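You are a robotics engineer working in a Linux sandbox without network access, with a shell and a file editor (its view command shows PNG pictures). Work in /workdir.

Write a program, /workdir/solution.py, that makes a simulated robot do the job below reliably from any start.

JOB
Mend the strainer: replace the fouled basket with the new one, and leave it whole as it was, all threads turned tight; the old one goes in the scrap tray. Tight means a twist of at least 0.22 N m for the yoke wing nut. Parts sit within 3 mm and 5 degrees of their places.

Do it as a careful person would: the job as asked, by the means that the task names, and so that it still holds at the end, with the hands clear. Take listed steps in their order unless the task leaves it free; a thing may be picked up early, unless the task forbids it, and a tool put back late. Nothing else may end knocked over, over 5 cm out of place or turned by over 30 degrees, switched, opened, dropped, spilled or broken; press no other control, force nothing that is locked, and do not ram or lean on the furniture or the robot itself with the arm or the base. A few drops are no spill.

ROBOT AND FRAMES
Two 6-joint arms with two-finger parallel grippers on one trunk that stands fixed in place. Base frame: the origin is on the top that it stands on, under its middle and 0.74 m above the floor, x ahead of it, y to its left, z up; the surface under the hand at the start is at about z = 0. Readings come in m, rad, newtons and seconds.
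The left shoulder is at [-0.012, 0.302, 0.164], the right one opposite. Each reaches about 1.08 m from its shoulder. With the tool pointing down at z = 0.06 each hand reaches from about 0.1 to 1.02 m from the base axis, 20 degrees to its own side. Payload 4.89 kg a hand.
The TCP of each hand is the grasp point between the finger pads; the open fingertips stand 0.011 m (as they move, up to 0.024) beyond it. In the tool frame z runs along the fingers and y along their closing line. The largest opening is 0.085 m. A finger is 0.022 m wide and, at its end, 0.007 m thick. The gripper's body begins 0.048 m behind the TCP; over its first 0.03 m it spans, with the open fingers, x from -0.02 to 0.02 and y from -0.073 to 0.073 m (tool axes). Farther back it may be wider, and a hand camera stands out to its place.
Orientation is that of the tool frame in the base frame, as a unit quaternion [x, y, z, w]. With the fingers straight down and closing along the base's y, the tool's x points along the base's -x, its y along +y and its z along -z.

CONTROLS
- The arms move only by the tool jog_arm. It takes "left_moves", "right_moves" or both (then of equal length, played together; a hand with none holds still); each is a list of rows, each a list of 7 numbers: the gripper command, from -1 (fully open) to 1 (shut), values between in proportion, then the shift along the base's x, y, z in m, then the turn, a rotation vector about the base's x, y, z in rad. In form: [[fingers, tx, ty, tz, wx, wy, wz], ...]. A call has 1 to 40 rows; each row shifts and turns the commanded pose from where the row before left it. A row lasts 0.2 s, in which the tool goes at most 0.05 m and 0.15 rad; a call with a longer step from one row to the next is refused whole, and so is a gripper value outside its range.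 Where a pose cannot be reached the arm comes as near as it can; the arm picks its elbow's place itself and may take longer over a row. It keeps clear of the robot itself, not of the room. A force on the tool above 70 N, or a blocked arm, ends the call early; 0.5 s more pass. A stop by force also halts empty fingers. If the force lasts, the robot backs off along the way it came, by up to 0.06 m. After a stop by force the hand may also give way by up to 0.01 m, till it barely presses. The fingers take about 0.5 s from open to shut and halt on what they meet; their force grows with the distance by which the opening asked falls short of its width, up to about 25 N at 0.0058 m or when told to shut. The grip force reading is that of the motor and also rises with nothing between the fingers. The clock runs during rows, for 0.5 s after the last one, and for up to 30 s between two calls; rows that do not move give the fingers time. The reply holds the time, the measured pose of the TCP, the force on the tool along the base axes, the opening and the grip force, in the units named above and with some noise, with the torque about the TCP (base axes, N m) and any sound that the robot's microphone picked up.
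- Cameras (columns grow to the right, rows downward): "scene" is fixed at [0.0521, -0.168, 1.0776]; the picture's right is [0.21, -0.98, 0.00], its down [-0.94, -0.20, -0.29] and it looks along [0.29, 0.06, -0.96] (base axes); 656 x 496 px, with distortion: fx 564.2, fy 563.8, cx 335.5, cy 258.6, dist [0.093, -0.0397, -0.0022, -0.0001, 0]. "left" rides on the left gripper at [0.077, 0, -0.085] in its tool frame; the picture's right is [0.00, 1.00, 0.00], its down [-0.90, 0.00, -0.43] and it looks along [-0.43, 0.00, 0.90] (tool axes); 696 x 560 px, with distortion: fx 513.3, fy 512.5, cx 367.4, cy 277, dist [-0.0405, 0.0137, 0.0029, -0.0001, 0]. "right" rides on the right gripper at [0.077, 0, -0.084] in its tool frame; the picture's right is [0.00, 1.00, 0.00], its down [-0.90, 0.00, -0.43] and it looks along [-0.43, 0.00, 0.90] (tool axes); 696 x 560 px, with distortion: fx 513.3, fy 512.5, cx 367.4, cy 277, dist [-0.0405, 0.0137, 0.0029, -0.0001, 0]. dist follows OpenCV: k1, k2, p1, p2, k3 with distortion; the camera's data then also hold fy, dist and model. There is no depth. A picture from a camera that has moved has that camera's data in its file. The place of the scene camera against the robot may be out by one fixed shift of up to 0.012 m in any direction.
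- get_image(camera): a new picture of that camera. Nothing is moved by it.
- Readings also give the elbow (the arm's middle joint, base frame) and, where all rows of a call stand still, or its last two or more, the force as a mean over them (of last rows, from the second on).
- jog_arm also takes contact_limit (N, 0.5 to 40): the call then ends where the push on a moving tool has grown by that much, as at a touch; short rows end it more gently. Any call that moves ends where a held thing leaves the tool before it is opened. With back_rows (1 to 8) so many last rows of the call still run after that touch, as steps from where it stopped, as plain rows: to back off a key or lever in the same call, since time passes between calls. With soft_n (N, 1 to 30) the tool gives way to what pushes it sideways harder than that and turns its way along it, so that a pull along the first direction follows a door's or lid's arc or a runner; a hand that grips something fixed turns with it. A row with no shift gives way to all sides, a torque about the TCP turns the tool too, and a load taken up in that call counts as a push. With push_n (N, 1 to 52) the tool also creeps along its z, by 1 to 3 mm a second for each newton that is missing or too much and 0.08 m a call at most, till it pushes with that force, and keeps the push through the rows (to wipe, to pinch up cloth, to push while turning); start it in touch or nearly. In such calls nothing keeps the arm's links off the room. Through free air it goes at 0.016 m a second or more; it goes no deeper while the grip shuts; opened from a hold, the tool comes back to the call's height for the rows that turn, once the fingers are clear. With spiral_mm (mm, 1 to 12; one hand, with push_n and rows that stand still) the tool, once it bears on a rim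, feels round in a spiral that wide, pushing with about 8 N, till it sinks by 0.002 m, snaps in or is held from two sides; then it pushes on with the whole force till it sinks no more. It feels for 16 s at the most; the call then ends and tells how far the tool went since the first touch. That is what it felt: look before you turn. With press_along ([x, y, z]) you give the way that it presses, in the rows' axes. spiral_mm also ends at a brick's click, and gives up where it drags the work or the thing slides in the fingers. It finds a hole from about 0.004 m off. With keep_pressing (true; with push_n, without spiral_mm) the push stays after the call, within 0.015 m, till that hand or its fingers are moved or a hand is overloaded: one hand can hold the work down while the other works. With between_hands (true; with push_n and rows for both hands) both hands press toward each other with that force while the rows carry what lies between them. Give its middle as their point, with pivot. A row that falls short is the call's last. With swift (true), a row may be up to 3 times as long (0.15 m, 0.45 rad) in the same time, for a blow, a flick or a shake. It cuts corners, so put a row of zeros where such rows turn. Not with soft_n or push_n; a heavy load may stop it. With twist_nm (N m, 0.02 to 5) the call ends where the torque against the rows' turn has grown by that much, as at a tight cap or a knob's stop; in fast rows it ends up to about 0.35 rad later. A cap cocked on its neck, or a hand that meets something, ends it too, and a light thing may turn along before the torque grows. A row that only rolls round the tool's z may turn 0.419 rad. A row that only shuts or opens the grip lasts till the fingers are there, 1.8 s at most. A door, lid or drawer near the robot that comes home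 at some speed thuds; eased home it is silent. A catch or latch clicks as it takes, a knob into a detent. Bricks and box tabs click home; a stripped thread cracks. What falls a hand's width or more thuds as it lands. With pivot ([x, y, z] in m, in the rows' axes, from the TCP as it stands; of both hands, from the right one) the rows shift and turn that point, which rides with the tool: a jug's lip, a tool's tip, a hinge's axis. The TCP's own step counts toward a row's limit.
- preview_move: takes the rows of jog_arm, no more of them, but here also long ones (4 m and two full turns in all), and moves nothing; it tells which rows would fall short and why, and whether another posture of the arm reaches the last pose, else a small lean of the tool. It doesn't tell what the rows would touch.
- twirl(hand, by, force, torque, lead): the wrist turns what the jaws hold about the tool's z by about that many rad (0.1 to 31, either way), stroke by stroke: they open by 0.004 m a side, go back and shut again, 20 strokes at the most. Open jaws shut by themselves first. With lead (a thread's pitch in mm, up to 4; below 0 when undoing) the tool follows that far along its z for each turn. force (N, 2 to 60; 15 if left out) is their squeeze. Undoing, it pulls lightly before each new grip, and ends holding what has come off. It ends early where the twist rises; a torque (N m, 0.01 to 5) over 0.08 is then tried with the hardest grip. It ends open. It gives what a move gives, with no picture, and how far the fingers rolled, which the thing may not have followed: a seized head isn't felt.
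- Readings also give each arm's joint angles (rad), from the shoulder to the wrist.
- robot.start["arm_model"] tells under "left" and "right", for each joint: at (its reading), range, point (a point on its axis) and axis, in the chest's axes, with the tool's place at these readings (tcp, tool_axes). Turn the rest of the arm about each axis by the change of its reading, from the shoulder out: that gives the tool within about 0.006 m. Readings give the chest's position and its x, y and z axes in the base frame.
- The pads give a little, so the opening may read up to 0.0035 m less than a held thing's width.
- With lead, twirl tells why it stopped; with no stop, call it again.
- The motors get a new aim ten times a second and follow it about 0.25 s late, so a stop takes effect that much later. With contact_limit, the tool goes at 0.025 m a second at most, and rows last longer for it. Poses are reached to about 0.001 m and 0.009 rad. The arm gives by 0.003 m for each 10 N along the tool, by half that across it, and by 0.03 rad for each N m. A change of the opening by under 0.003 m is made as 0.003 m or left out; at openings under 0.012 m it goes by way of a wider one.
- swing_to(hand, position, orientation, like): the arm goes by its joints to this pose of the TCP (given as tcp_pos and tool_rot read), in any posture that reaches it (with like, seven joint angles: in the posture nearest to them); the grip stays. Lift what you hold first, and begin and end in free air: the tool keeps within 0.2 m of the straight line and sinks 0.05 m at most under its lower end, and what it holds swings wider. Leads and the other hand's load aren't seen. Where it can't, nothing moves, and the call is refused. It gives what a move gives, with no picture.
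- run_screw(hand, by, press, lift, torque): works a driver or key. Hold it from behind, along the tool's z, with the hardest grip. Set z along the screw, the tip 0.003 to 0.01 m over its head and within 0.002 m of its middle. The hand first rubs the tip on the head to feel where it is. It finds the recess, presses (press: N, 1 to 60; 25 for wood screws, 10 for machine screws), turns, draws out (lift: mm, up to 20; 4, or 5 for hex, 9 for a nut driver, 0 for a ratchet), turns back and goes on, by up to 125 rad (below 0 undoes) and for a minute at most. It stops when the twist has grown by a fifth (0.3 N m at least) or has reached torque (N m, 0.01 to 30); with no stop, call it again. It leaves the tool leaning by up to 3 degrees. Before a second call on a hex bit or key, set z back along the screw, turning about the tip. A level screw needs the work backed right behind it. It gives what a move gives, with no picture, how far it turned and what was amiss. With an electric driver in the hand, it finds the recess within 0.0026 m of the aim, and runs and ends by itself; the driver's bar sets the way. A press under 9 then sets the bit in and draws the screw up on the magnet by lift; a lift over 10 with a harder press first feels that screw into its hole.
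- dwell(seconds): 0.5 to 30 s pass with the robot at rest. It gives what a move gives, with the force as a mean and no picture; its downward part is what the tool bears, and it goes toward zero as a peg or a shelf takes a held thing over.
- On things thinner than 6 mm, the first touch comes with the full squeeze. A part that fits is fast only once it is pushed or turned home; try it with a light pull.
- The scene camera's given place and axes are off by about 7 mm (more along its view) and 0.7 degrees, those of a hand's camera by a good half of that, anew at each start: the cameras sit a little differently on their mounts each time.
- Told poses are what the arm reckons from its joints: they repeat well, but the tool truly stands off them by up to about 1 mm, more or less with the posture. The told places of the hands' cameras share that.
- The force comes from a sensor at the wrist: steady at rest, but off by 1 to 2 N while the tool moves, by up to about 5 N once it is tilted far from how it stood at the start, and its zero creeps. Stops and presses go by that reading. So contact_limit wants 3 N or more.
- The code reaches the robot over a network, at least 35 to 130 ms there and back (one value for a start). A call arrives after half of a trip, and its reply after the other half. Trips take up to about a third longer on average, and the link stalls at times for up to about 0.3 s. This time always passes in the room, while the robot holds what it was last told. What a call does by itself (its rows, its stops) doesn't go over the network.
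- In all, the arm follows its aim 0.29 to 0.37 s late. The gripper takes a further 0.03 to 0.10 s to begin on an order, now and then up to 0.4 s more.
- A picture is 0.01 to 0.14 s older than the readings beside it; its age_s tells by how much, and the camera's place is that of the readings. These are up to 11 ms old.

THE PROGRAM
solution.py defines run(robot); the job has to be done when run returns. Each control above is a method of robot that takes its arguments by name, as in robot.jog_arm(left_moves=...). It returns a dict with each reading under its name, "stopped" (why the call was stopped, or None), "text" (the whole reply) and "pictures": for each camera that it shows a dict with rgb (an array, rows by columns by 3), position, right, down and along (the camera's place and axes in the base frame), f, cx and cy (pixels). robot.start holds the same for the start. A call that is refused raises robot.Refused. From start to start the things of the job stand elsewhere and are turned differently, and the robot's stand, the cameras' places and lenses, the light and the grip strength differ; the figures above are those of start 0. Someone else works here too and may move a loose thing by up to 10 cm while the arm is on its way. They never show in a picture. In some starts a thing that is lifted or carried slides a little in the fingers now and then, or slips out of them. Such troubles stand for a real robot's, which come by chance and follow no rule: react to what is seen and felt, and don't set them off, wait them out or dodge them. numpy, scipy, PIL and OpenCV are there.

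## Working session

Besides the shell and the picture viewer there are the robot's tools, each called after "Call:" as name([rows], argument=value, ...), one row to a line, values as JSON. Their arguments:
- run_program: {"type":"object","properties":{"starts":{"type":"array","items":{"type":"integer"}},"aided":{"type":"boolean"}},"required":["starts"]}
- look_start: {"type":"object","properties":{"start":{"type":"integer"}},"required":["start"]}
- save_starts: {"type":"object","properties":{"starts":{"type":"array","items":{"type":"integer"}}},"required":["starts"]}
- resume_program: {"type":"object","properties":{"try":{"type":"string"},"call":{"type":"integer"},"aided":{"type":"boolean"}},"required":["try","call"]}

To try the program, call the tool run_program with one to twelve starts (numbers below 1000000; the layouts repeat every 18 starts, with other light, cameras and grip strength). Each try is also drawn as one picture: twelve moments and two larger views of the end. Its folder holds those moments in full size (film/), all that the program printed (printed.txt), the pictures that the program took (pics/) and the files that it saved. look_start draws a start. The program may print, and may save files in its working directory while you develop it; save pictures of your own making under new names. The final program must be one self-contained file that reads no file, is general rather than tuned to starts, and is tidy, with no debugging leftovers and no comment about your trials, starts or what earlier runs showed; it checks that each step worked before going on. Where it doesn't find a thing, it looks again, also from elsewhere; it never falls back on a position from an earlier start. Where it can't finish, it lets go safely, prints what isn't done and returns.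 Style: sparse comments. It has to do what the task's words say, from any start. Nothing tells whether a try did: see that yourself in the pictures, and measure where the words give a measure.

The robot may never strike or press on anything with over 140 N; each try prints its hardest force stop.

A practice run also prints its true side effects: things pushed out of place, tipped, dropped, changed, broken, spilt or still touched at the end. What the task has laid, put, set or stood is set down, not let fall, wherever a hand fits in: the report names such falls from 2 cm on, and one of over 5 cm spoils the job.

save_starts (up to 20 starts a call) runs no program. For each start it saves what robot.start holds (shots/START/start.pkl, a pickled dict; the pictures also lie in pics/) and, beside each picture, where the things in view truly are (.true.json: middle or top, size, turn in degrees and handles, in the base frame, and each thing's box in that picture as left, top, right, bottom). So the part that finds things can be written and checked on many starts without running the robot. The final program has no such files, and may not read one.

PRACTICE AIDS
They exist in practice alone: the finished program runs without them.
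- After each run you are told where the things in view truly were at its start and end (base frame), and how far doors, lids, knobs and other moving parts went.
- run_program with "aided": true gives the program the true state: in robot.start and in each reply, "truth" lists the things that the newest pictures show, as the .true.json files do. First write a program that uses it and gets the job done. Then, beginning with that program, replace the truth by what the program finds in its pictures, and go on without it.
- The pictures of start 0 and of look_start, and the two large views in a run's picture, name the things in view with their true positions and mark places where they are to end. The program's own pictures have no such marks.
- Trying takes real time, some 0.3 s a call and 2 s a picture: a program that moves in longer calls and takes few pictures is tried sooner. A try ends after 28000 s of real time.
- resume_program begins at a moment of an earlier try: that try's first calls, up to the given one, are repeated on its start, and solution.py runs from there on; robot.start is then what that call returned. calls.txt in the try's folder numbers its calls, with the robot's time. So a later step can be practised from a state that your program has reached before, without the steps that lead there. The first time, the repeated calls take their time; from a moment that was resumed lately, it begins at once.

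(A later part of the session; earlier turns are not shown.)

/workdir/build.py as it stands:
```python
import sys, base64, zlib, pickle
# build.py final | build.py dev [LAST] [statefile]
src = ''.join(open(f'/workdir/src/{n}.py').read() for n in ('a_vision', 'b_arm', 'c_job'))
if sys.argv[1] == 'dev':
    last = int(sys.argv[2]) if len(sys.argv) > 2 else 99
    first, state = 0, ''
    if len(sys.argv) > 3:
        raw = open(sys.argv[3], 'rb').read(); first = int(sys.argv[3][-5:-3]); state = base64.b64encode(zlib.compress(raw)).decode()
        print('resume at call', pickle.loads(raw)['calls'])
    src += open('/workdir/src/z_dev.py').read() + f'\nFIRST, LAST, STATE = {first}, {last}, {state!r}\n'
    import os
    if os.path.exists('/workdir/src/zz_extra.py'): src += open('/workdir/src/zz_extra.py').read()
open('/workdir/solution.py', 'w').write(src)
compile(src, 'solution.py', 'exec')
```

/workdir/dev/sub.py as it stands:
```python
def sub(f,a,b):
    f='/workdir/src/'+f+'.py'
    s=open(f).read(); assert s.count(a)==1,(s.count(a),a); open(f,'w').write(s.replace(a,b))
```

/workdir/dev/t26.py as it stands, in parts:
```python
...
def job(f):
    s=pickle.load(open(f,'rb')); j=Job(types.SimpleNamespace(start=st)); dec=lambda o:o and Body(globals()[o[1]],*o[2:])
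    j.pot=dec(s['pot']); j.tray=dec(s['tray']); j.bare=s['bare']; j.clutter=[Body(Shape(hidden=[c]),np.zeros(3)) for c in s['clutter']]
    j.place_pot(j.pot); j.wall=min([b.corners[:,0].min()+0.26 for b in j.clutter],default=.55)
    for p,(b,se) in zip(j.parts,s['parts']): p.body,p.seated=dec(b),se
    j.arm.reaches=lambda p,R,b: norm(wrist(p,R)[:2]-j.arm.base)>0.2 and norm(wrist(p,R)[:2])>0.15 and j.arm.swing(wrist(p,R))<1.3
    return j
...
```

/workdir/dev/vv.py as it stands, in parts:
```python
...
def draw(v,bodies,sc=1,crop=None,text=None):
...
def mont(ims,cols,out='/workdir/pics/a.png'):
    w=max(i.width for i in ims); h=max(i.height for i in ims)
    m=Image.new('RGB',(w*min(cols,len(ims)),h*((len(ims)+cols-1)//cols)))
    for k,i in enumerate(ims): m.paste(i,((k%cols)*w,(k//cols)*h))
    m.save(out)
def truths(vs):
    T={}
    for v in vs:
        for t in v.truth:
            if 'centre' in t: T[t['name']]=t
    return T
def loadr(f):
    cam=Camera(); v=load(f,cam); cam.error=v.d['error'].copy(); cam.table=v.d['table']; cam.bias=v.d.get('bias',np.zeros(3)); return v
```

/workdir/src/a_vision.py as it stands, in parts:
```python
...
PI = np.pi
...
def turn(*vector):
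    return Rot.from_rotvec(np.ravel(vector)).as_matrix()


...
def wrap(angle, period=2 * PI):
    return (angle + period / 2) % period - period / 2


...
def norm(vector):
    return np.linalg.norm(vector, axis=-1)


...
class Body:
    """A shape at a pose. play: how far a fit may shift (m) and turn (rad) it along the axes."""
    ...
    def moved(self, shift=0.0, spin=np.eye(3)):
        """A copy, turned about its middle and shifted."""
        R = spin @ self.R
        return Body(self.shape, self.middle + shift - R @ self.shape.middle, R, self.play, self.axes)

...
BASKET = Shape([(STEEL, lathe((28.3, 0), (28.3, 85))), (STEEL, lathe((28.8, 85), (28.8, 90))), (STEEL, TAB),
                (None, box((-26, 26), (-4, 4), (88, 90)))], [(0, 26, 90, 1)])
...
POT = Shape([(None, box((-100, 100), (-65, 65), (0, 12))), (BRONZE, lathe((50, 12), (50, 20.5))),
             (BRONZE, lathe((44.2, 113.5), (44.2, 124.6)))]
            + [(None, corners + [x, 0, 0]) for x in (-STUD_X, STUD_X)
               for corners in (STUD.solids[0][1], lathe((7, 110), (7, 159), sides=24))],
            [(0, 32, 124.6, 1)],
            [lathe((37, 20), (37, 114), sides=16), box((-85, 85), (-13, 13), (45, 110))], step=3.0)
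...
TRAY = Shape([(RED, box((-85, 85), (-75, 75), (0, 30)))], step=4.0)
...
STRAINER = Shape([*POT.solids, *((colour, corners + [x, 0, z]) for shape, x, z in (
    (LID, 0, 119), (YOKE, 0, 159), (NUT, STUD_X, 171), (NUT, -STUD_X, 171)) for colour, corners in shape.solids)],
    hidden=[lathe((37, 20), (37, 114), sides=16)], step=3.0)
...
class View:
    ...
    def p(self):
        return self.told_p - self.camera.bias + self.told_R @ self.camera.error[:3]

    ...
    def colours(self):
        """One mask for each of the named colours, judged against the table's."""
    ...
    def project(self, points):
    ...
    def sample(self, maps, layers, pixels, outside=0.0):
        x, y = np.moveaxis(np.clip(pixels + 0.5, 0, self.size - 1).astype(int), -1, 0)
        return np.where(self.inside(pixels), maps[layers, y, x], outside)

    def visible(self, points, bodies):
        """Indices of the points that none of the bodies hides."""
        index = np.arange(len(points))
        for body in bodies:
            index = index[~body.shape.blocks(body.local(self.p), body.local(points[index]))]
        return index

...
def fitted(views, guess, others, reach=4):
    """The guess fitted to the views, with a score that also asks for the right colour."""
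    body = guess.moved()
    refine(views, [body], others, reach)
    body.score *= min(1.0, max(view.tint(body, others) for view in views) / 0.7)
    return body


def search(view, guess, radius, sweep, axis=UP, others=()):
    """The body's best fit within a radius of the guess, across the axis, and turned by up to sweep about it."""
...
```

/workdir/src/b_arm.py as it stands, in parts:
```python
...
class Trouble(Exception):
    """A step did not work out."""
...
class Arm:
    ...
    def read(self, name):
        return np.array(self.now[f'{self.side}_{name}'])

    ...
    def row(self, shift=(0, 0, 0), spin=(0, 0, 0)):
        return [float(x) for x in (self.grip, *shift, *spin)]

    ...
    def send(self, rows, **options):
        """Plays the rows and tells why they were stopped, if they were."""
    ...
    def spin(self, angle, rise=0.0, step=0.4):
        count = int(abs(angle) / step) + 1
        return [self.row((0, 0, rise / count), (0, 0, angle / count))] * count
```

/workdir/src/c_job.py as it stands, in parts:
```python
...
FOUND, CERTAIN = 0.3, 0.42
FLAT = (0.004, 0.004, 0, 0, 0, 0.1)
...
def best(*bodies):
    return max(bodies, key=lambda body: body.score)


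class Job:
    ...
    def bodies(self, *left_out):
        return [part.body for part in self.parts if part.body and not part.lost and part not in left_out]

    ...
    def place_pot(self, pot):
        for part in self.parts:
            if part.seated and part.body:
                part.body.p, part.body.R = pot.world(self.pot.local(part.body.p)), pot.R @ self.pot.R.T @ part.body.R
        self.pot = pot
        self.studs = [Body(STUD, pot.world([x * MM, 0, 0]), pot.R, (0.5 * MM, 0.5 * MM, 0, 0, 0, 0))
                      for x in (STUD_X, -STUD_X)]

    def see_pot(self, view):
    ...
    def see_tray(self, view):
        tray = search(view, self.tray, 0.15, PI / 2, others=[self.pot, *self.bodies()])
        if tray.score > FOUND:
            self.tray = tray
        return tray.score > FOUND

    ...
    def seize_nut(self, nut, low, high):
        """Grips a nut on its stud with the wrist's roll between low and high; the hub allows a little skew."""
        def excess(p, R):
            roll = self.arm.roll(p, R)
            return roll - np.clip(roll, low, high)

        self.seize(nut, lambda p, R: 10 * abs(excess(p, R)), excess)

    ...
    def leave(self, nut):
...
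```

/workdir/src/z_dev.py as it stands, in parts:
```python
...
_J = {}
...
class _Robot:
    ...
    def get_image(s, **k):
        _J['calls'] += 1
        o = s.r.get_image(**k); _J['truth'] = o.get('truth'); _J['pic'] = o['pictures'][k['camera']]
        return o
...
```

```bash
cd /workdir; sed -n '/== step 12/,$p' runs/028_start127/log.txt | cut -c1-200
```

```text
[ 664.7 c339] == step 12 fasten wing nut
[ 664.7 c339] >> tighten wing nut
[ 664.7 c339] >> seize wing nut
[ 664.7 c340]   grasp (1, (0, 0, 0.006), 0.004, 0.018, 0.056) [228.2 -86.8 197.5] z [  0.   0. -10.] x [ 8. -6.  0.] least -3.14
   341 t667.0 n6 g-0.3 d[-69.4  94.8   0.3] w[-0.2 -0.2  8.3]  -> p[228.8 -86.5 232.1] F[0.3 0.2 0.1] M0.00 w56.7 j 0.74 -1.76  
[ 667.0 c342] look 65
[ 667.0 c342]   pot [ 263.3 -134.     0. ] y-53.4 t0.0 s0.55/634  | err [ 0.3  1.  -0. ] a1 tilt0 studs [('[0. 0.]', 0.0), ('[ 0.2 -0.1]', 0.45)]
[ 667.0 c342]   see wing nut True [228.8 -87.5 171. ] y143.3 t0.0 s0.37/627  | err [-0.2  0.5 -0.5] a0 tilt0
   343 t668.7 n2 g-0.3 d[ 0.5 -0.7  0.2] w[ 0.  -0.   0.1]  -> p[228.5 -87.5 232.1] F[0.3 0.4 0. ] M0.00 w56.7 j 0.73 -1.76  
   344 t671.2 n9 g-0.3 d[  0.    0.  -34.8] w[ 0.  -0.   0.1] [('contact_limit', 5)] -> p[228.6 -87.4 198. ] F[0.  0.2 0.5] M0.02 w56.7 j 0.73 -1.76  
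[ 671.2 c345] look 66
[ 671.2 c345]   pot [ 263.4 -134.     0. ] y-53.4 t0.0 s0.58/601  | err [ 0.4  1.  -0. ] a1 tilt0 studs [('[0. 0.]', 0.0), ('[ 0.  -0.1]', 0.46)]
[ 671.2 c345]   see wing nut True [228.8 -87.6 171. ] y143.3 t0.0 s0.62/791  | err [-0.2  0.4 -0.5] a0 tilt0
   346 t672.4 n2 g-0.3 d[ 0.  -0.1 -0. ] w[-0. -0.  0.]  -> p[228.5 -87.4 198. ] F[0.1 0.2 0.4] M0.02 w56.7 j 0.73 -1.76  
   347 t673.7 n1 g1.0 d[0. 0. 0.] w[0. 0. 0.]  -> p[228.6 -87.3 198.3] F[0.3 0.5 1.3] M0.02 w18.0 j 0.73 -1.76  
   348 t674.9 n3 g1.0 d[0. 0. 0.] w[  0.    0.  -14.3]  -> p[228.7 -87.2 198.2] F[0.1 0.2 3.5] M0.14 w18.0 j 0.73 -1.52  
   349 t676.0 n2 g1.0 d[0. 0. 0.] w[  0.    0.  -11.5]  -> p[228.7 -87.  198. ] F[0.4 0.7 0.9] M0.21 w17.7 j 0.73 -1.32  
   350 t677.0 n2 g1.0 d[0. 0. 0.] w[ 0.  0. -9.]  -> p[228.8 -86.9 198. ] F[0.5 1.  0.4] M0.16 w18.0 j 0.73 -1.17  
   351 t678.1 n2 g1.0 d[0. 0. 0.] w[  0.    0.  -10.7]  -> p[228.9 -87.2 198. ] F[1.4 2.9 0.1] M0.30 w17.7 j 0.73 -0.98  
   352 t678.9 n1 g1.0 d[0. 0. 0.] w[ 0.   0.  -5.7]  -> p[229.  -87.2 198. ] F[ 0.8 -0.3  0.6] M0.39 w17.7 j 0.73 -0.89  
   353 t679.8 n1 g1.0 d[0. 0. 0.] w[ 0.   0.  -2.5]  -> p[229.  -87.3 198. ] F[0.1 0.9 0.1] M0.57 w18.0 j 0.73 -0.84  
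[ 679.8 c353] >> leave wing nut
   354 t680.8 n1 g-0.3 d[0. 0. 0.] w[0. 0. 0.]  -> p[229.  -87.3 198. ] F[0.1 0.3 0.2] M0.00 w56.7 j 0.73 -0.83  
   355 t681.9 n2 g-0.3 d[ 0.   0.  35.3] w[0. 0. 0.]  -> p[228.6 -87.6 233. ] F[ 0.3  0.4 -0.5] M-0.01 w56.7 j 0.73 -0.83  
[ 681.9 c356] look 67
[ 681.9 c356]   pot [ 263.4 -134.2    0. ] y-53.5 t0.0 s0.65/859  | err [ 0.4  0.8 -0. ] a0 tilt0 studs [('[0. 0.]', 0.0), ('[-0.  -0.1]', 0.46)]
[ 681.9 c356]   see wing nut True [228.9 -87.7 171. ] y120.5 t0.0 s0.57/721  | err [-0.1  0.3 -0.5] a0 tilt0
[ 681.9 c356] == step 13 fasten wing nut
[ 681.9 c356] >> tighten wing nut
[ 681.9 c356] >> seize wing nut
[ 681.9 c357]   grasp (1, (0, 0, 0.006), 0.004, 0.018, 0.056) [ 298.3 -181.8  197.5] z [  0.   0. -10.] x [ 7.9 -6.1  0. ] least -3.14
   358 t685.3 n11 g-0.3 d[ 69.6 -94.3  -0.5] w[ 0.   0.  52.7]  -> p[ 298.8 -181.8  232.9] F[-0.4  1.2 -0.2] M0.00 w56.7 j 0.38 -2.11  
[ 685.3 c359] look 68
[ 685.3 c359]   pot [ 262.6 -133.5    0. ] y-53.6 t0.0 s0.45/1838  | err [-0.4  1.5 -0. ] a0 tilt0 studs [('[ 0.3 -0.7]', 0.35), ('[0. 0.]', 0.0)]
[ 685.3 c359]   see wing nut True [ 297.4 -181.1  171. ] y142.1 t0.0 s0.43/613  | err [-0.6  0.9 -0.5] a0 tilt0
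   360 t686.5 n2 g-0.3 d[-1.   0.8 -0.2] w[ 0.  -0.  -0.2]  -> p[ 297.6 -181.7  232.8] F[-0.3  0.7  0.3] M0.00 w56.7 j 0.38 -2.10  
   361 t689.0 n9 g-0.3 d[ -0.    0.1 -35.2] w[ 0. -0. -0.] [('contact_limit', 5)] -> p[ 297.6 -180.7  196.8] F[-0.2  0.3  0.6] M0.02 w56.7 j 0.38 -2.10  
[ 689.0 c362] look 69
[ 689.0 c362]   pot [ 262.8 -133.9    0. ] y-53.6 t0.0 s0.43/2041  | err [-0.2  1.1 -0. ] a0 tilt0 studs [('[ 0.3 -0.6]', 0.44), ('[0. 0.]', 0.0)]
[ 689.0 c362]   see wing nut True [ 297.7 -181.3  171. ] y142.0 t0.0 s0.52/792  | err [-0.3  0.7 -0.5] a-0 tilt0
   363 t690.2 n2 g-0.3 d[ 0.3 -0.2 -0. ] w[ 0.   0.  -0.1]  -> p[ 297.5 -180.7  196.8] F[0.1 0.4 0.8] M0.02 w56.7 j 0.38 -2.10  
   364 t691.4 n1 g1.0 d[0. 0. 0.] w[0. 0. 0.]  -> p[ 297.3 -181.3  197.2] F[0.3 0.8 1.4] M0.02 w18.0 j 0.38 -2.10  
   365 t692.7 n3 g1.0 d[0. 0. 0.] w[  0.    0.  -14.3]  -> p[ 297.3 -181.2  197.2] F[0.4 0.5 0.3] M0.14 w18.0 j 0.38 -1.86  
   366 t693.8 n2 g1.0 d[0. 0. 0.] w[  0.    0.  -11.5]  -> p[ 297.3 -181.1  197.2] F[0.8 1.1 0.3] M0.19 w17.7 j 0.38 -1.66  
   367 t694.8 n2 g1.0 d[0. 0. 0.] w[ 0.   0.  -9.7]  -> p[ 297.3 -180.9  197.2] F[1.5 0.9 0.2] M0.19 w18.0 j 0.38 -1.49  
   368 t695.9 n2 g1.0 d[0. 0. 0.] w[ 0.   0.  -9.7]  -> p[ 297.4 -181.2  197.1] F[ 0.5 -0.3  0.2] M0.30 w17.7 j 0.38 -1.32  
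   369 t696.7 n1 g1.0 d[0. 0. 0.] w[ 0.   0.  -5.7]  -> p[ 297.4 -181.2  197.1] F[ 0.  -0.2  0.5] M0.41 w17.7 j 0.38 -1.23  
   370 t697.6 n1 g1.0 d[0. 0. 0.] w[ 0.   0.  -2.3]  -> p[ 297.4 -181.2  197.1] F[ 1.2 -0.4  0.1] M0.30 w17.7 j 0.38 -1.19  
   371 t698.4 n1 g1.0 d[0. 0. 0.] w[ 0.   0.  -5.7]  -> p[ 297.4 -181.3  197.1] F[ 0.1 -0.1 -0.1] M0.68 w18.0 j 0.38 -1.09  
[ 698.4 c371] >> leave wing nut
   372 t699.7 n1 g-0.3 d[0. 0. 0.] w[0. 0. 0.]  -> p[ 297.4 -181.3  197.1] F[0.2 0.1 0.2] M0.00 w56.7 j 0.38 -1.07  
   373 t700.7 n2 g-0.3 d[ 0.  0. 35.] w[0. 0. 0.]  -> p[ 297.2 -181.4  232. ] F[0.  0.3 0.1] M-0.01 w56.7 j 0.38 -1.07  
[ 700.7 c374] look 70
[ 700.7 c374]   pot [ 262.9 -133.7    0. ] y-53.7 t0.0 s0.55/1850  | err [-0.1  1.3 -0. ] a0 tilt0 studs [('[ 0.3 -0.5]', 0.43), ('[0. 0.]', 0.0)]
[ 700.7 c374]   see wing nut True [ 297.6 -181.1  171. ] y115.0 t0.0 s0.46/729  | err [-0.4  0.9 -0.5] a0 tilt0
[ 700.7 c374] == step 14 scrap fouled basket
   375 t705.2 n17 g-1.0 d[-49.9 381.2 109. ] w[-20.   25.5 -80.1]  -> p[248.1 200.6 340.7] F[-1.4 -0.5  0.4] M-0.05 w85.3 j 0.93 0.88  
[ 705.2 c376] look 71
[ 705.2 c376]   tray True [192.8 174.6  -1.5] y54.1 t0.0 s0.36/786  | err [-22.2 -28.4  -1.5] a0 tilt0
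   377 t708.1 n3 g-1.0 d[  3.3  -0.1 -87.8] w[ 0. -0.  0.]  -> p[251.7 200.  253.3] F[-1.5 -0.1  0.8] M-0.02 w85.3 j 0.93 0.88  
[ 708.1 c378] look 72
[ 708.1 c378]   see fouled basket True [218.5 204.5   4. ] y69.0 t0.0 s0.62/997  | err [-0.5  0.5 -0.6] a-0 tilt0
   379 t709.3 n2 g-1.0 d[ 0.   0.  76.8] w[0. 0. 0.]  -> p[251.6 200.3 330.3] F[-1.2 -0.1  0.5] M-0.03 w85.3 j 0.93 0.88  
[ 709.3 c379] end cpu 31
```

```bash
cd /workdir; grep -h "  tray" runs/028_*/log.txt | cut -c1-130; cd dev; cat > t31.py <<'E'
from t26 import *
np.set_printoptions(precision=1)
j=job('/workdir/runs/028_start127/state14.pk'); v=loadr('/workdir/runs/028_start127/v071.pkl')
o=[j.pot,*j.bodies()]
a=fitted([v],j.tray,o); b=search(v,j.tray,0.15,PI/2,others=o)
for x in (j.tray,a,b): print(x.p*1000,np.degrees(x.yaw),x.score,x.outline,x.seen,x.play)
mont([draw(v,[a]),draw(v,[b])],2)
E
OMP_NUM_THREADS=1 python3 t31.py
```

```text
[ 334.6 c158]   tray True [298.9 110.   -1.4] y-82.0 t0.0 s0.83/591  | err [-0.1 -1.  -1.4] a-0 tilt0
[1016.5 c470]   tray True [303.2  77.   -1.2] y-82.1 t0.0 s0.38/776  | err [  4.2 -34.   -1.2] a-0 tilt0
[ 330.9 c158]   tray True [408.  132.   -1.4] y-91.0 t0.0 s0.84/606  | err [ 0.  -0.  -1.4] a0 tilt0
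[ 754.0 c393]   tray True [408.3 156.3  -1. ] y-91.0 t0.0 s0.37/981  | err [ 0.3 24.3 -1. ] a-0 tilt0
[ 336.9 c158]   tray True [285.8 224.1  -1.2] y50.4 t0.0 s0.72/669  | err [ 2.8  4.1 -1.2] a0 tilt0
[ 786.7 c397]   tray True [262.4 197.5  -0.9] y50.4 t0.0 s0.39/767  | err [-20.6 -22.5  -0.9] a0 tilt0
[ 354.8 c158]   tray True [274.5 132.7  -1.3] y92.9 t0.0 s0.80/603  | err [-1.5 -0.3 -1.3] a-0 tilt0
[ 829.4 c396]   tray True [276.5  89.2  -1.2] y92.8 t0.0 s0.38/772  | err [  0.5 -43.8  -1.2] a-0 tilt0
[ 335.6 c158]   tray True [367.6 165.3  -1.9] y-72.6 t0.0 s0.82/606  | err [-0.4 -0.7 -1.9] a0 tilt0
[ 338.4 c161]   tray True [367.6 165.1  -1.7] y-72.5 t0.0 s0.83/622  | err [-0.4 -0.9 -1.7] a0 tilt0
[ 724.4 c379]   tray True [357.2 197.6  -1.6] y-72.6 t0.0 s0.38/790  | err [-10.8  31.6  -1.6] a0 tilt0
[ 333.6 c158]   tray True [214.4 204.   -1.7] y54.2 t0.0 s0.83/660  | err [-0.6  1.  -1.7] a0 tilt0
[ 705.2 c376]   tray True [192.8 174.6  -1.5] y54.1 t0.0 s0.36/786  | err [-22.2 -28.4  -1.5] a0 tilt0
[ 351.0 c159]   tray True [281.7  27.9  -1.8] y-73.7 t0.0 s0.84/634  | err [-1.3 -1.1 -1.8] a0 tilt0
[ 907.0 c432]   tray True [273.3  55.5  -1.3] y-73.8 t0.0 s0.39/777  | err [-9.7 26.5 -1.3] a0 tilt0
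[ 343.7 c160]   tray True [182.2 179.2  -0.8] y78.7 t0.0 s0.80/689  | err [ 1.2  0.2 -0.8] a1 tilt0
[ 851.9 c408]   tray True [174.5 141.7  -0.6] y78.6 t0.0 s0.35/772  | err [ -6.5 -37.3  -0.6] a1 tilt0
[ 344.2 c158]   tray True [242.9 153.5  -1.4] y75.7 t0.0 s0.83/691  | err [-0.1 -0.5 -1.4] a-0 tilt0
[ 741.2 c368]   tray True [248.8 180.9  -1.7] y75.8 t0.0 s0.41/776  | err [ 5.8 26.9 -1.7] a-0 tilt0
[ 371.3 c160]   tray True [239.6 119.4  -0.9] y71.5 t0.0 s0.84/583  | err [ 0.6  0.4 -0.9] a-0 tilt0
[ 760.9 c373]   tray True [249.7 150.9  -1.1] y71.6 t0.0 s0.38/791  | err [10.7 31.9 -1.1] a-0 tilt0
[ 339.9 c158]   tray True [252.1 142.1  -1.6] y91.3 t0.0 s0.81/548  | err [ 0.1 -0.9 -1.6] a0 tilt0
[ 854.5 c424]   tray True [252.6 118.2  -1.6] y91.2 t0.0 s0.42/797  | err [  0.6 -24.8  -1.6] a0 tilt0
[ 359.1 c159]   tray True [111.4 204.3  -1.5] y-70.7 t0.0 s0.84/594  | err [ 0.4 -0.7 -1.5] a0 tilt0
[ 758.5 c370]   tray True [121.  175.9  -1.5] y-70.7 t0.0 s0.47/999  | err [ 10.  -29.1  -1.5] a0 tilt0
[214.4 204.   -1.7] 54.16237738568634 0.0 0.0 0.0 [0.  0.  0.  0.  0.  0.2]
[214.4 204.3  -1.6] 54.119502085936816 0.8302451250091558 0.8302451250091558 787.1453579302756 [0.  0.  0.  0.  0.  0.2]
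[192.8 174.6  -1.5] 54.09234184423926 0.36337972475078 0.36337972475078 786.1463005828965 [0.  0.  0.  0.  0.  0.2]
```

View /workdir/pics/a.png

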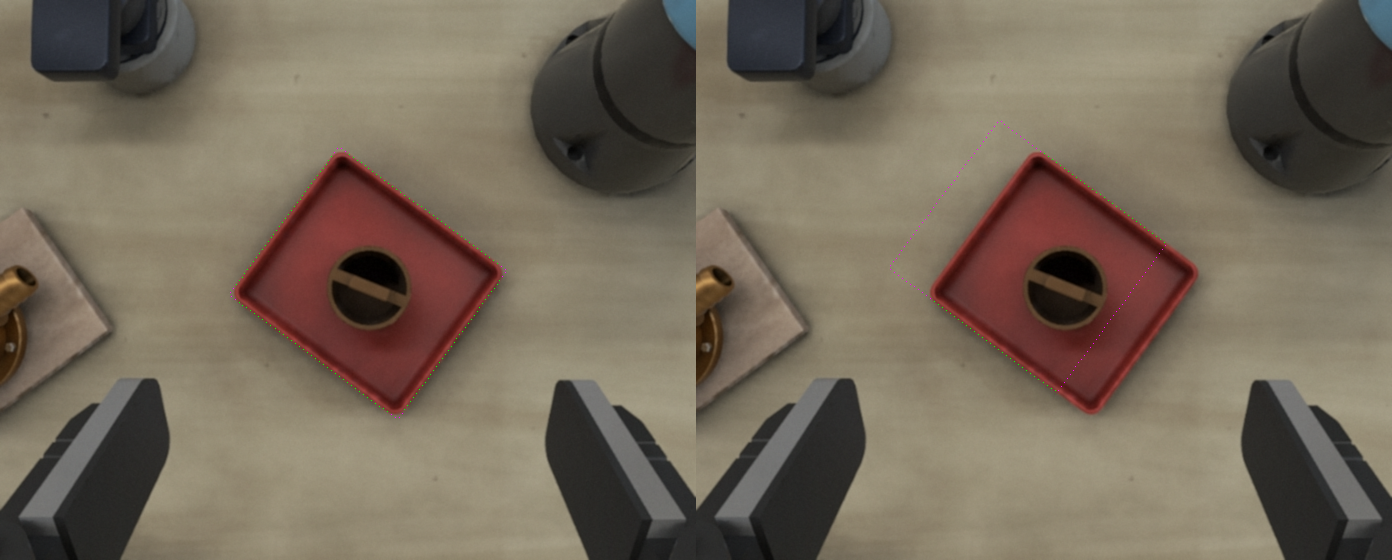

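```bash
cd /workdir/dev; cat > /tmp/e.py <<'E'
from sub import sub
sub('a_vision','''    if radius > 0.03:
        mask = cv2.dilate(view.colours[np.unique(shape.colours)].any(0).astype(np.uint8), np.ones((13, 13)))
        grid = grid[view.sample(mask[None], 0, view.project(guess.middle + grid @ plane)) > 0]
        grid = grid[view.visible(guess.middle + grid @ plane, [view.hand, *others])]
    arm = norm((guess.corners - guess.middle) @ plane.T).max()
''','''    arm = norm((guess.corners - guess.middle) @ plane.T).max()
    if radius > 0.03:
        # A small thing shows its colour at its middle; a large one may be covered there.
        size, covers = (13, [view.hand, *others]) if arm < 0.1 else (int(0.08 / pixel), [])
        mask = cv2.dilate(view.colours[np.unique(shape.colours)].any(0).astype(np.uint8), np.ones((size, size)))
        grid = grid[view.sample(mask[None], 0, view.project(guess.middle + grid @ plane)) > 0]
        grid = grid[view.visible(guess.middle + grid @ plane, covers)]
''')
sub('c_job','''        tray = search(view, self.tray, 0.15, PI / 2, others=[self.pot, *self.bodies()])
''','''        others = [self.pot, *self.bodies()]
        tray = best(fitted([view], self.tray, others), search(view, self.tray, 0.15, PI / 2, others=others))
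''')
E
PYTHONPATH=. python3 /tmp/e.py
cat > t32.py <<'E'
from t26 import *
import re
np.set_printoptions(precision=0)
rng=np.random.default_rng(1)
def off(b,d=0.08,a=0.4):
    t=rng.uniform(0,7); return b.moved(np.array([np.cos(t),np.sin(t),0])*rng.uniform(0.02,d),turn(0,0,rng.uniform(-a,a)))
for d0 in sorted(glob.glob('/workdir/runs/028_*'))[int(sys.argv[1])::2]:
    log=open(d0+'/log.txt').read().split('\n'); step=0; n=0; out=[]; t0=time.time(); done=set()
    for l in log:
        if m:=re.search(r'== step (\d+)',l): step=int(m[1])
        if m:=re.search(r'\] look (\d+)',l): n=int(m[1])
        if ']   tray' in l:
            j=job(f'{d0}/state{step:02d}.pk'); v=loadr(f'{d0}/v{n:03d}.pkl'); T=j.tray; j.tray=off(T)
            if step==6: j.old.body=None
            r=j.see_tray(v); out.append(f'T{step}:{norm(j.tray.p-T.p)*1000:.0f}/{j.tray.score:.2f}')
        if ']   pot' in l and step not in done and step>1:
            done.add(step); j=job(f'{d0}/state{step:02d}.pk'); v=loadr(f'{d0}/v{n:03d}.pkl'); T=j.pot; j.place_pot(off(T))
            try: j.see_pot(v); out.append(f'P{step}:{norm(j.pot.p-T.p)*1000:.0f}/{j.pot.score:.2f}')
            except Trouble: out.append(f'P{step}:none')
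    t1=time.time()
    found = {shape: Body(shape, np.zeros(3)) for shape in (STRAINER, BASKET, TRAY)}; vs=[]
    for n in range(1,5):
        view=loadr(f'{d0}/v{n:03d}.pkl'); vs.append(view); view.camera.table=loadr(f'{d0}/v005.pkl').camera.table
        for shape, known in found.items():
            if known.score < CERTAIN:
                guess = Body(shape, [*view.p[:2], 0], play=(0.01, 0.01, 0.003, 0, 0, 0.2))
                found[shape] = best(known, search(view, guess, 0.38, PI / 2))
    T=truths(vs)
    print(d0[-3:],*out,f'{t1-t0:.0f}s |',*[f"{norm((found[s].p-T[k]['centre'])[:2])*1000:.0f}/{found[s].score:.2f}" for s,k in ((STRAINER,'strainer pot'),(BASKET,'new basket'),(TRAY,'scrap tray'))],f'{time.time()-t1:.0f}s',flush=True)
E
(OMP_NUM_THREADS=1 python3 t32.py 0 > /tmp/o0.txt 2>&1 &); OMP_NUM_THREADS=1 timeout 560 python3 t32.py 1; sleep 10; cat /tmp/o0.txt
```

```text
121 P2:none P3:0/0.34 P4:none P5:0/0.39 P6:0/0.63 T6:4/0.66 P7:0/0.50 P8:0/0.54 P9:none P10:none P11:1/0.37 P12:none P13:1/0.31 T14:0/0.71 62s | 1/0.60 2/0.54 4/0.62 18s
124 P2:0/0.26 P3:none P4:none P5:1/0.34 P6:0/0.59 T6:7/0.64 P7:0/0.48 P8:0/0.39 P9:none P10:1/0.37 P11:1/0.28 P12:none P13:none T14:0/0.79 60s | 3/0.60 4/0.51 5/0.56 18s
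127 P2:none P3:0/0.30 P4:none P5:0/0.35 P6:0/0.58 T6:5/0.65 P7:1/0.40 P8:0/0.38 P9:none P10:none P11:1/0.29 P12:none P13:1/0.25 T14:0/0.83 60s | 3/0.64 4/0.48 3/0.83 18s
129 P2:1/0.32 P3:none P4:none P5:0/0.37 P6:0/0.62 T6:2/0.67 P7:1/0.66 P8:0/0.39 P9:none P10:0/0.27 P11:1/0.33 P12:1/0.36 P13:2/0.35 T14:1/0.83 59s | 1/0.53 2/0.56 2/0.69 19s
133 P2:none P3:0/0.35 P4:0/0.26 P5:0/0.43 P6:0/0.69 T6:2/0.60 P7:0/0.53 P8:0/0.42 P9:none P10:none P11:1/0.40 P12:none P13:1/0.43 T14:1/0.84 50s | 3/0.26 4/0.56 3/0.58 50s
141 P2:1/0.32 P3:none P4:none P5:0/0.42 P6:0/0.62 T6:6/0.65 P7:1/0.49 P8:0/0.38 P9:none P10:1/0.31 P11:0/0.29 P12:1/0.32 P13:1/0.30 T14:0/0.85 60s | 6/0.49 7/0.52 6/0.64 22s
120 P2:none P3:1/0.29 P4:1/0.26 P5:0/0.41 P6:0/0.64 T6:6/0.65 P7:1/0.65 P8:1/0.50 P9:none P10:none P11:0/0.33 P12:1/0.26 P13:1/0.33 T14:0/0.83 61s | 2/0.56 3/0.48 6/0.51 17s
122 P2:none P3:none P4:none P5:1/0.36 P6:0/0.64 T6:3/0.69 P7:0/0.53 P8:0/0.37 P9:1/0.50 P10:none P11:0/0.31 P12:0/0.27 P13:1/0.31 T14:4/0.82 55s | 4/0.57 4/0.64 4/0.82 19s
125 P2:none P3:0/0.28 P4:none P5:0/0.38 P6:0/0.63 T6:14/0.68 T6:14/0.66 P7:1/0.32 P8:none P9:none P10:none P11:0/0.28 P12:none P13:0/0.28 T14:1/0.82 58s | 5/0.59 3/0.57 14/0.44 13s
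128 P2:1/0.30 P3:none P4:none P5:0/0.41 P6:0/0.65 T6:5/0.59 P7:1/0.66 P8:0/0.41 P9:none P10:0/0.31 P11:1/0.36 P12:1/0.34 P13:1/0.26 T14:1/0.82 55s | 8/0.58 9/0.63 5/0.60 16s
132 P2:none P3:0/0.33 P4:0/0.27 P5:0/0.39 P6:0/0.65 T6:4/0.73 P7:0/0.49 P8:0/0.40 P9:none P10:0/0.27 P11:1/0.31 P12:1/0.29 P13:1/0.34 T14:1/0.84 51s | 6/0.55 6/0.58 4/0.55 13s
136 P2:none P3:0/0.28 P4:none P5:0/0.36 P6:0/0.60 T6:10/0.62 P7:0/0.63 P8:0/0.35 P9:none P10:none P11:none P12:none P13:none T14:1/0.83 62s | 9/0.50 8/0.48 9/0.51 16s
```

```bash
cd /workdir/dev; cat > t33.py <<'E'
from t26 import *
import re
np.set_printoptions(precision=0)
rng=np.random.default_rng(1)
def off(b,d=0.1,a=0.4):
    t=rng.uniform(0,7); return b.moved(np.array([np.cos(t),np.sin(t),0])*rng.uniform(0.02,d),turn(0,0,rng.uniform(-a,a)))
for d0 in sorted(glob.glob('/workdir/runs/027_*'))[int(sys.argv[1])::2]:
    log=open(d0+'/log.txt').read().split('\n'); step=0; n=0; out=[]; t0=time.time(); done=set(); f=False
    for l in log:
        if m:=re.search(r'== step (\d+)',l): step=int(m[1])
        if m:=re.search(r'\] look (\d+)',l): n=int(m[1])
        if '>> find' in l: f=True
        if (']   pot' in l and f and step not in done) or (step==2 and 1 not in done):
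            k=n if f else 1; done.add(step if f else 1); f=False
            j=job(f'{d0}/state{step:02d}.pk'); v=loadr(f'{d0}/v{k:03d}.pkl'); T=j.pot; j.place_pot(off(T)); v.camera.table=loadr(f'{d0}/v005.pkl').camera.table
            try: j.see_pot(v); out.append(f'P{step}.{k}:{norm(j.pot.p-T.p)*1000:.0f}/{j.pot.score:.2f}')
            except Trouble: out.append(f'P{step}.{k}:none')
    print(d0[-3:],*out,flush=True)
E
(OMP_NUM_THREADS=1 python3 t33.py 0 > /tmp/o0.txt 2>&1 &); OMP_NUM_THREADS=1 timeout 560 python3 t33.py 1; sleep 10; cat /tmp/o0.txt; grep -h "has moved\|not where it was" ../runs/02[12578]_*/printed.txt | sort | uniq -c
```

```text
109 P2.1:4/0.28 P5.26:1/0.63 P8.50:1/0.50 P9.63:1/0.45 P11.83:1/0.34 P12.104:none
111 P2.1:7/0.36 P4.23:1/0.53 P7.50:1/0.71 P8.82:0/0.48 P9.95:1/0.55
113 P2.1:3/0.34 P2.11:1/0.38 P4.23:1/0.49
115 P2.1:5/0.42 P3.16:2/0.43 P4.23:0/0.49 P9.54:2/0.50 P10.67:2/0.41 P11.128:2/0.42 P12.149:0/0.26
117 P2.1:3/0.35 P4.22:1/0.46 P6.35:0/0.67 P7.45:0/0.67 P8.77:0/0.40 P11.95:1/0.39
119 P2.1:6/0.35 P3.17:1/0.37 P6.34:1/0.66 P7.120:0/0.66
108 P2.1:8/0.28 P2.12:2/0.27 P8.45:1/0.47 P9.58:1/0.38 P11.79:1/0.27
110 P2.1:none P4.21:1/0.47 P5.52:0/0.38 P7.69:1/0.67 P8.90:0/0.40 P9.95:1/0.48
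112 P2.1:6/0.37 P2.12:1/0.38 P3.19:1/0.39 P7.43:1/0.52 P9.55:1/0.46 P10.84:1/0.38
114 P2.1:7/0.39 P2.12:2/0.39 P5.29:1/0.52 P7.48:1/0.68 P9.65:1/0.50 P10.78:2/0.39
      3 install: the lid has moved
      1 install: the wing nut has moved
     16 install: the wing nut is not where it was
      3 install: the yoke has moved
      3 remove: the fouled basket is not where it was
      5 remove: the yoke has moved
      9 scrap: the fouled basket is not where it was
      4 scrap: the tray has moved
      2 survey: the strainer is not where it was seen
```

```bash
cd /workdir/dev; cat > /tmp/e.py <<'E'
from sub import sub
sub('c_job','''            pot = search(view, self.pot, 0.12, 0.7, others=[self.held.body] if self.held else [])
            if pot.score < 0.25:
                raise Trouble('the pot is not in sight')
''','''            guess = Body(STRAINER if self.yoke.seated else POT, self.pot.p, self.pot.R, FLAT)
            found = search(view, guess, 0.12, 0.7, others=[self.held.body] if self.held else [])
            if found.score < 0.25:
                raise Trouble('the pot is not in sight')
            pot = Body(POT, found.p, found.R, FLAT)
''')
E
PYTHONPATH=. python3 /tmp/e.py; sed -i 's/{j.pot.score:.2f}//' t33.py; (OMP_NUM_THREADS=1 python3 t33.py 0 > /tmp/o0.txt 2>&1 &); OMP_NUM_THREADS=1 timeout 560 python3 t33.py 1; sleep 10; cat /tmp/o0.txt
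cd ..; cat > src/zz_extra.py <<'E'

def _probe(self):
    arm = self.arm
    def yaw(nut):
        self.robot.get_image(camera='right')
        T = [t for t in _J['truth'] if t['name'] == 'yoke wing nut']
        return min(T, key=lambda t: norm(nut.body.middle - t['centre']))['yaw'] if T else None
    for nut in self.nuts[::-1]:
        self.seize_nut(nut, -2.85, 0.3)
        for way in (-1, 1):
            y0 = yaw(nut)
            for k in range(45):
                arm.send(arm.spin(way * 0.04) + [arm.row()] * 3)
                ms = [arm.read('moment')[2]]
                for _ in range(3):
                    arm.send([arm.row()] * 2); ms.append(arm.read('moment')[2])
                y = yaw(nut)
                print(way, k, round(float(arm.read('joint angles')[6]), 2), np.round(ms, 2).tolist(), y)
                if abs(np.mean(ms)) > 0.7 or abs(wrap(y - y0, 360)) > (3 if way < 0 else 14): break
        self.leave(nut)
    print(self.arm.now['text'])
Job.run = _probe
E
python3 build.py dev 99 runs/028_start127/state14.pk
```

```text
109 P2.1:3/ P5.26:1/ P8.50:1/ P9.63:1/ P11.83:1/ P12.104:2/
111 P2.1:5/ P4.23:1/ P7.50:1/ P8.82:0/ P9.95:1/
113 P2.1:3/ P2.11:1/ P4.23:none
115 P2.1:5/ P3.16:2/ P4.23:0/ P9.54:2/ P10.67:2/ P11.128:2/ P12.149:1/
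117 P2.1:4/ P4.22:none P6.35:0/ P7.45:0/ P8.77:0/ P11.95:0/
119 P2.1:5/ P3.17:1/ P6.34:1/ P7.120:0/
108 P2.1:8/ P2.12:1/ P8.45:1/ P9.58:1/ P11.79:1/
110 P2.1:1/ P4.21:none P5.52:0/ P7.69:1/ P8.90:0/ P9.95:1/
112 P2.1:6/ P2.12:0/ P3.19:1/ P7.43:1/ P9.55:1/ P10.84:1/
114 P2.1:6/ P2.12:1/ P5.29:1/ P7.48:1/ P9.65:1/ P10.78:1/
118 P2.1:3/0.37 P4.21:1/0.48 P5.36:0/0.35 P6.49:0/0.62 P7.60:0/0.68 P8.81:0/0.39 P9.85:0/0.49 P11.106:1/0.37
resume at call 373
```

```bash
cd /workdir/dev; cat > /tmp/e.py <<'E'
from sub import sub
sub('c_job','''            guess = Body(STRAINER if self.yoke.seated else POT, self.pot.p, self.pot.R, FLAT)
            found = search(view, guess, 0.12, 0.7, others=[self.held.body] if self.held else [])
''','''            guesses = [Body(shape, self.pot.p, self.pot.R, FLAT) for shape in (POT, STRAINER)]
            found = best(*(search(view, guess, 0.12, 0.7) for guess in guesses))
''')
E
PYTHONPATH=. python3 /tmp/e.py; cd ..; python3 build.py dev 99 runs/028_start127/state14.pk
```

```text
resume at call 373
```

Call:
resume_program(try="028_start127", call=373, aided=true)

```text
start 127: the program ran to its end; ended at 1187 s after 516 calls; force stops 0; side effects: none; picture: runs/029_start127/film.png
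truly, at the start (base frame, m): strainer pot middle [0.263, -0.135, 0.094], turned -54.0 degrees; new basket middle [0.257, -0.354, 0.061], turned 154.0 degrees; strainer lid middle [0.263, -0.135, 0.139], turned -54.0 degrees; clamp yoke middle [0.263, -0.135, 0.165], turned -54.0 degrees; yoke wing nut middle [0.229, -0.088, 0.183], turned -54.0 degrees; yoke wing nut middle [0.298, -0.182, 0.183], turned -54.0 degrees; scrap tray top [0.215, 0.203, 0.004], turned -126.0 degrees; leaflet middle [0.531, -0.145, 0.133], turned -101.0 degrees; acetone bottle middle [0.622, -0.7, 0.11], turned -110.0 degrees
truly, at the end (base frame, m): strainer pot middle [0.263, -0.135, 0.094], turned -54.0 degrees; strainer lid middle [0.264, -0.134, 0.139], turned -54.0 degrees; clamp yoke middle [0.264, -0.135, 0.165], turned -54.0 degrees; yoke wing nut middle [0.229, -0.088, 0.183], turned 130.0 degrees; yoke wing nut middle [0.297, -0.182, 0.183], turned 125.0 degrees; fouled basket middle [0.219, 0.204, 0.065], turned 69.0 degrees; leaflet middle [0.531, -0.145, 0.133], turned -101.0 degrees
.13, 0.12, 0.01, -0.01] 115.0
-1 11 -1.16 [0.2, 0.13, 0.06, 0.08] 115.0
-1 12 -1.12 [0.16, 0.03, 0.12, 0.1] 115.0
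-1 13 -1.09 [0.17, 0.16, 0.33, 0.29] 114.0
-1 14 -1.05 [0.72, 0.62, 0.15, 0.56] 113.0
-1 15 -1.01 [0.35, 0.67, 0.64, 0.14] 110.0
1 0 -1.04 [-0.25, 0.11, 0.13, -0.01] 111.0
1 1 -1.08 [-0.18, -0.09, -0.1, -0.09] 111.0
1 2 -1.12 [-0.19, -0.02, -0.1, -0.04] 111.0
1 3 -1.16 [-0.16, -0.01, -0.07, -0.01] 111.0
1 4 -1.2 [-0.06, -0.08, -0.13, -0.04] 111.0
1 5 -1.24 [-0.13, -0.1, 0.01, 0.03] 111.0
1 6 -1.28 [-0.08, -0.02, 0.0, 0.0] 111.0
1 7 -1.32 [-0.21, -0.14, -0.02, -0.01] 111.0
1 8 -1.36 [-0.12, -0.07, -0.01, -0.01] 112.0
1 9 -1.4 [-0.13, -0.15, -0.1, -0.04] 112.0
1 10 -1.44 [-0.12, -0.16, -0.09, -0.03] 112.0
1 11 -1.47 [-0.15, -0.12, -0.13, -0.07] 113.0
1 12 -1.52 [-0.13, -0.1, -0.03, -0.1] 113.0
1 13 -1.55 [-0.11, -0.12, -0.01, -0.08] 113.0
1 14 -1.6 [-0.17, -0.03, -0.07, 0.02] 113.0
1 15 -1.63 [-0.06, -0.01, -0.03, -0.02] 113.0
1 16 -1.68 [-0.14, -0.04, 0.01, 0.02] 113.0
1 17 -1.72 [-0.01, -0.01, 0.0, 0.09] 113.0
1 18 -1.75 [-0.1, -0.07, 0.01, 0.08] 113.0
1 19 -1.8 [-0.03, -0.04, 0.02, 0.03] 113.0
1 20 -1.84 [-0.11, -0.06, -0.07, 0.01] 113.0
1 21 -1.88 [-0.11, -0.04, -0.13, -0.11] 114.0
1 22 -1.92 [-0.21, -0.1, 0.01, -0.05] 114.0
1 23 -1.96 [-0.18, -0.08, 0.0, -0.02] 114.0
1 24 -2.0 [-0.09, -0.03, -0.09, -0.1] 114.0
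1 25 -2.04 [-0.12, -0.12, 0.01, -0.08] 114.0
1 26 -2.08 [-0.06, -0.09, 0.0, 0.02] 114.0
1 27 -2.11 [-0.15, -0.11, -0.12, -0.01] 115.0
1 28 -2.15 [-0.21, 0.03, -0.32, -0.27] 115.0
1 29 -2.2 [-0.24, -0.38, -0.31, -0.15] 117.0
1 30 -2.24 [-0.29, -0.31, -0.05, -0.21] 120.0
1 31 -2.28 [-0.05, -0.01, -0.12, -0.14] 122.0
1 32 -2.32 [-0.27, 0.03, -0.24, 0.1] 125.0
clock: 1187.3
left_tcp_pos: [-0.2508, 0.7798, 0.4495]
left_tool_rot: [0.0, 1.0, 0.0, 0.0]
left_contact_force: [-0.9, -0.5, -2.0]
left_moment: [0.1, -0.11, -0.02]
left_width: 0.0853
left_finger_force: 0.1
left_joint angles: [-2.569, -0.052, 0.0, 1.358, 1.306, 1.571, -2.569]
left_elbow: [0.083, 0.414, 0.5881]
right_tcp_pos: [0.2973, -0.1816, 0.2318]
right_tool_rot: [0.975, -0.221, -0.001, -0.001]
right_contact_force: [0.4, 1.4, -0.4]
right_moment: [-0.19, 0.07, -0.01]
right_width: 0.0564
right_finger_force: 0.1
right_joint angles: [0.375, -0.426, 0.0, 2.196, 1.766, 1.567, -2.321]
right_elbow: [-0.106, -0.4781, 0.5511]
right joints allow a turn about the tool's z of: [5.236, -0.698]
chest position: [-0.0001, 0.0001, 0.164]
chest axes: [[1.0, 0.0, 0.0], [0.0, 1.0, 0.0], [0.0, 0.0, 1.0]]
```

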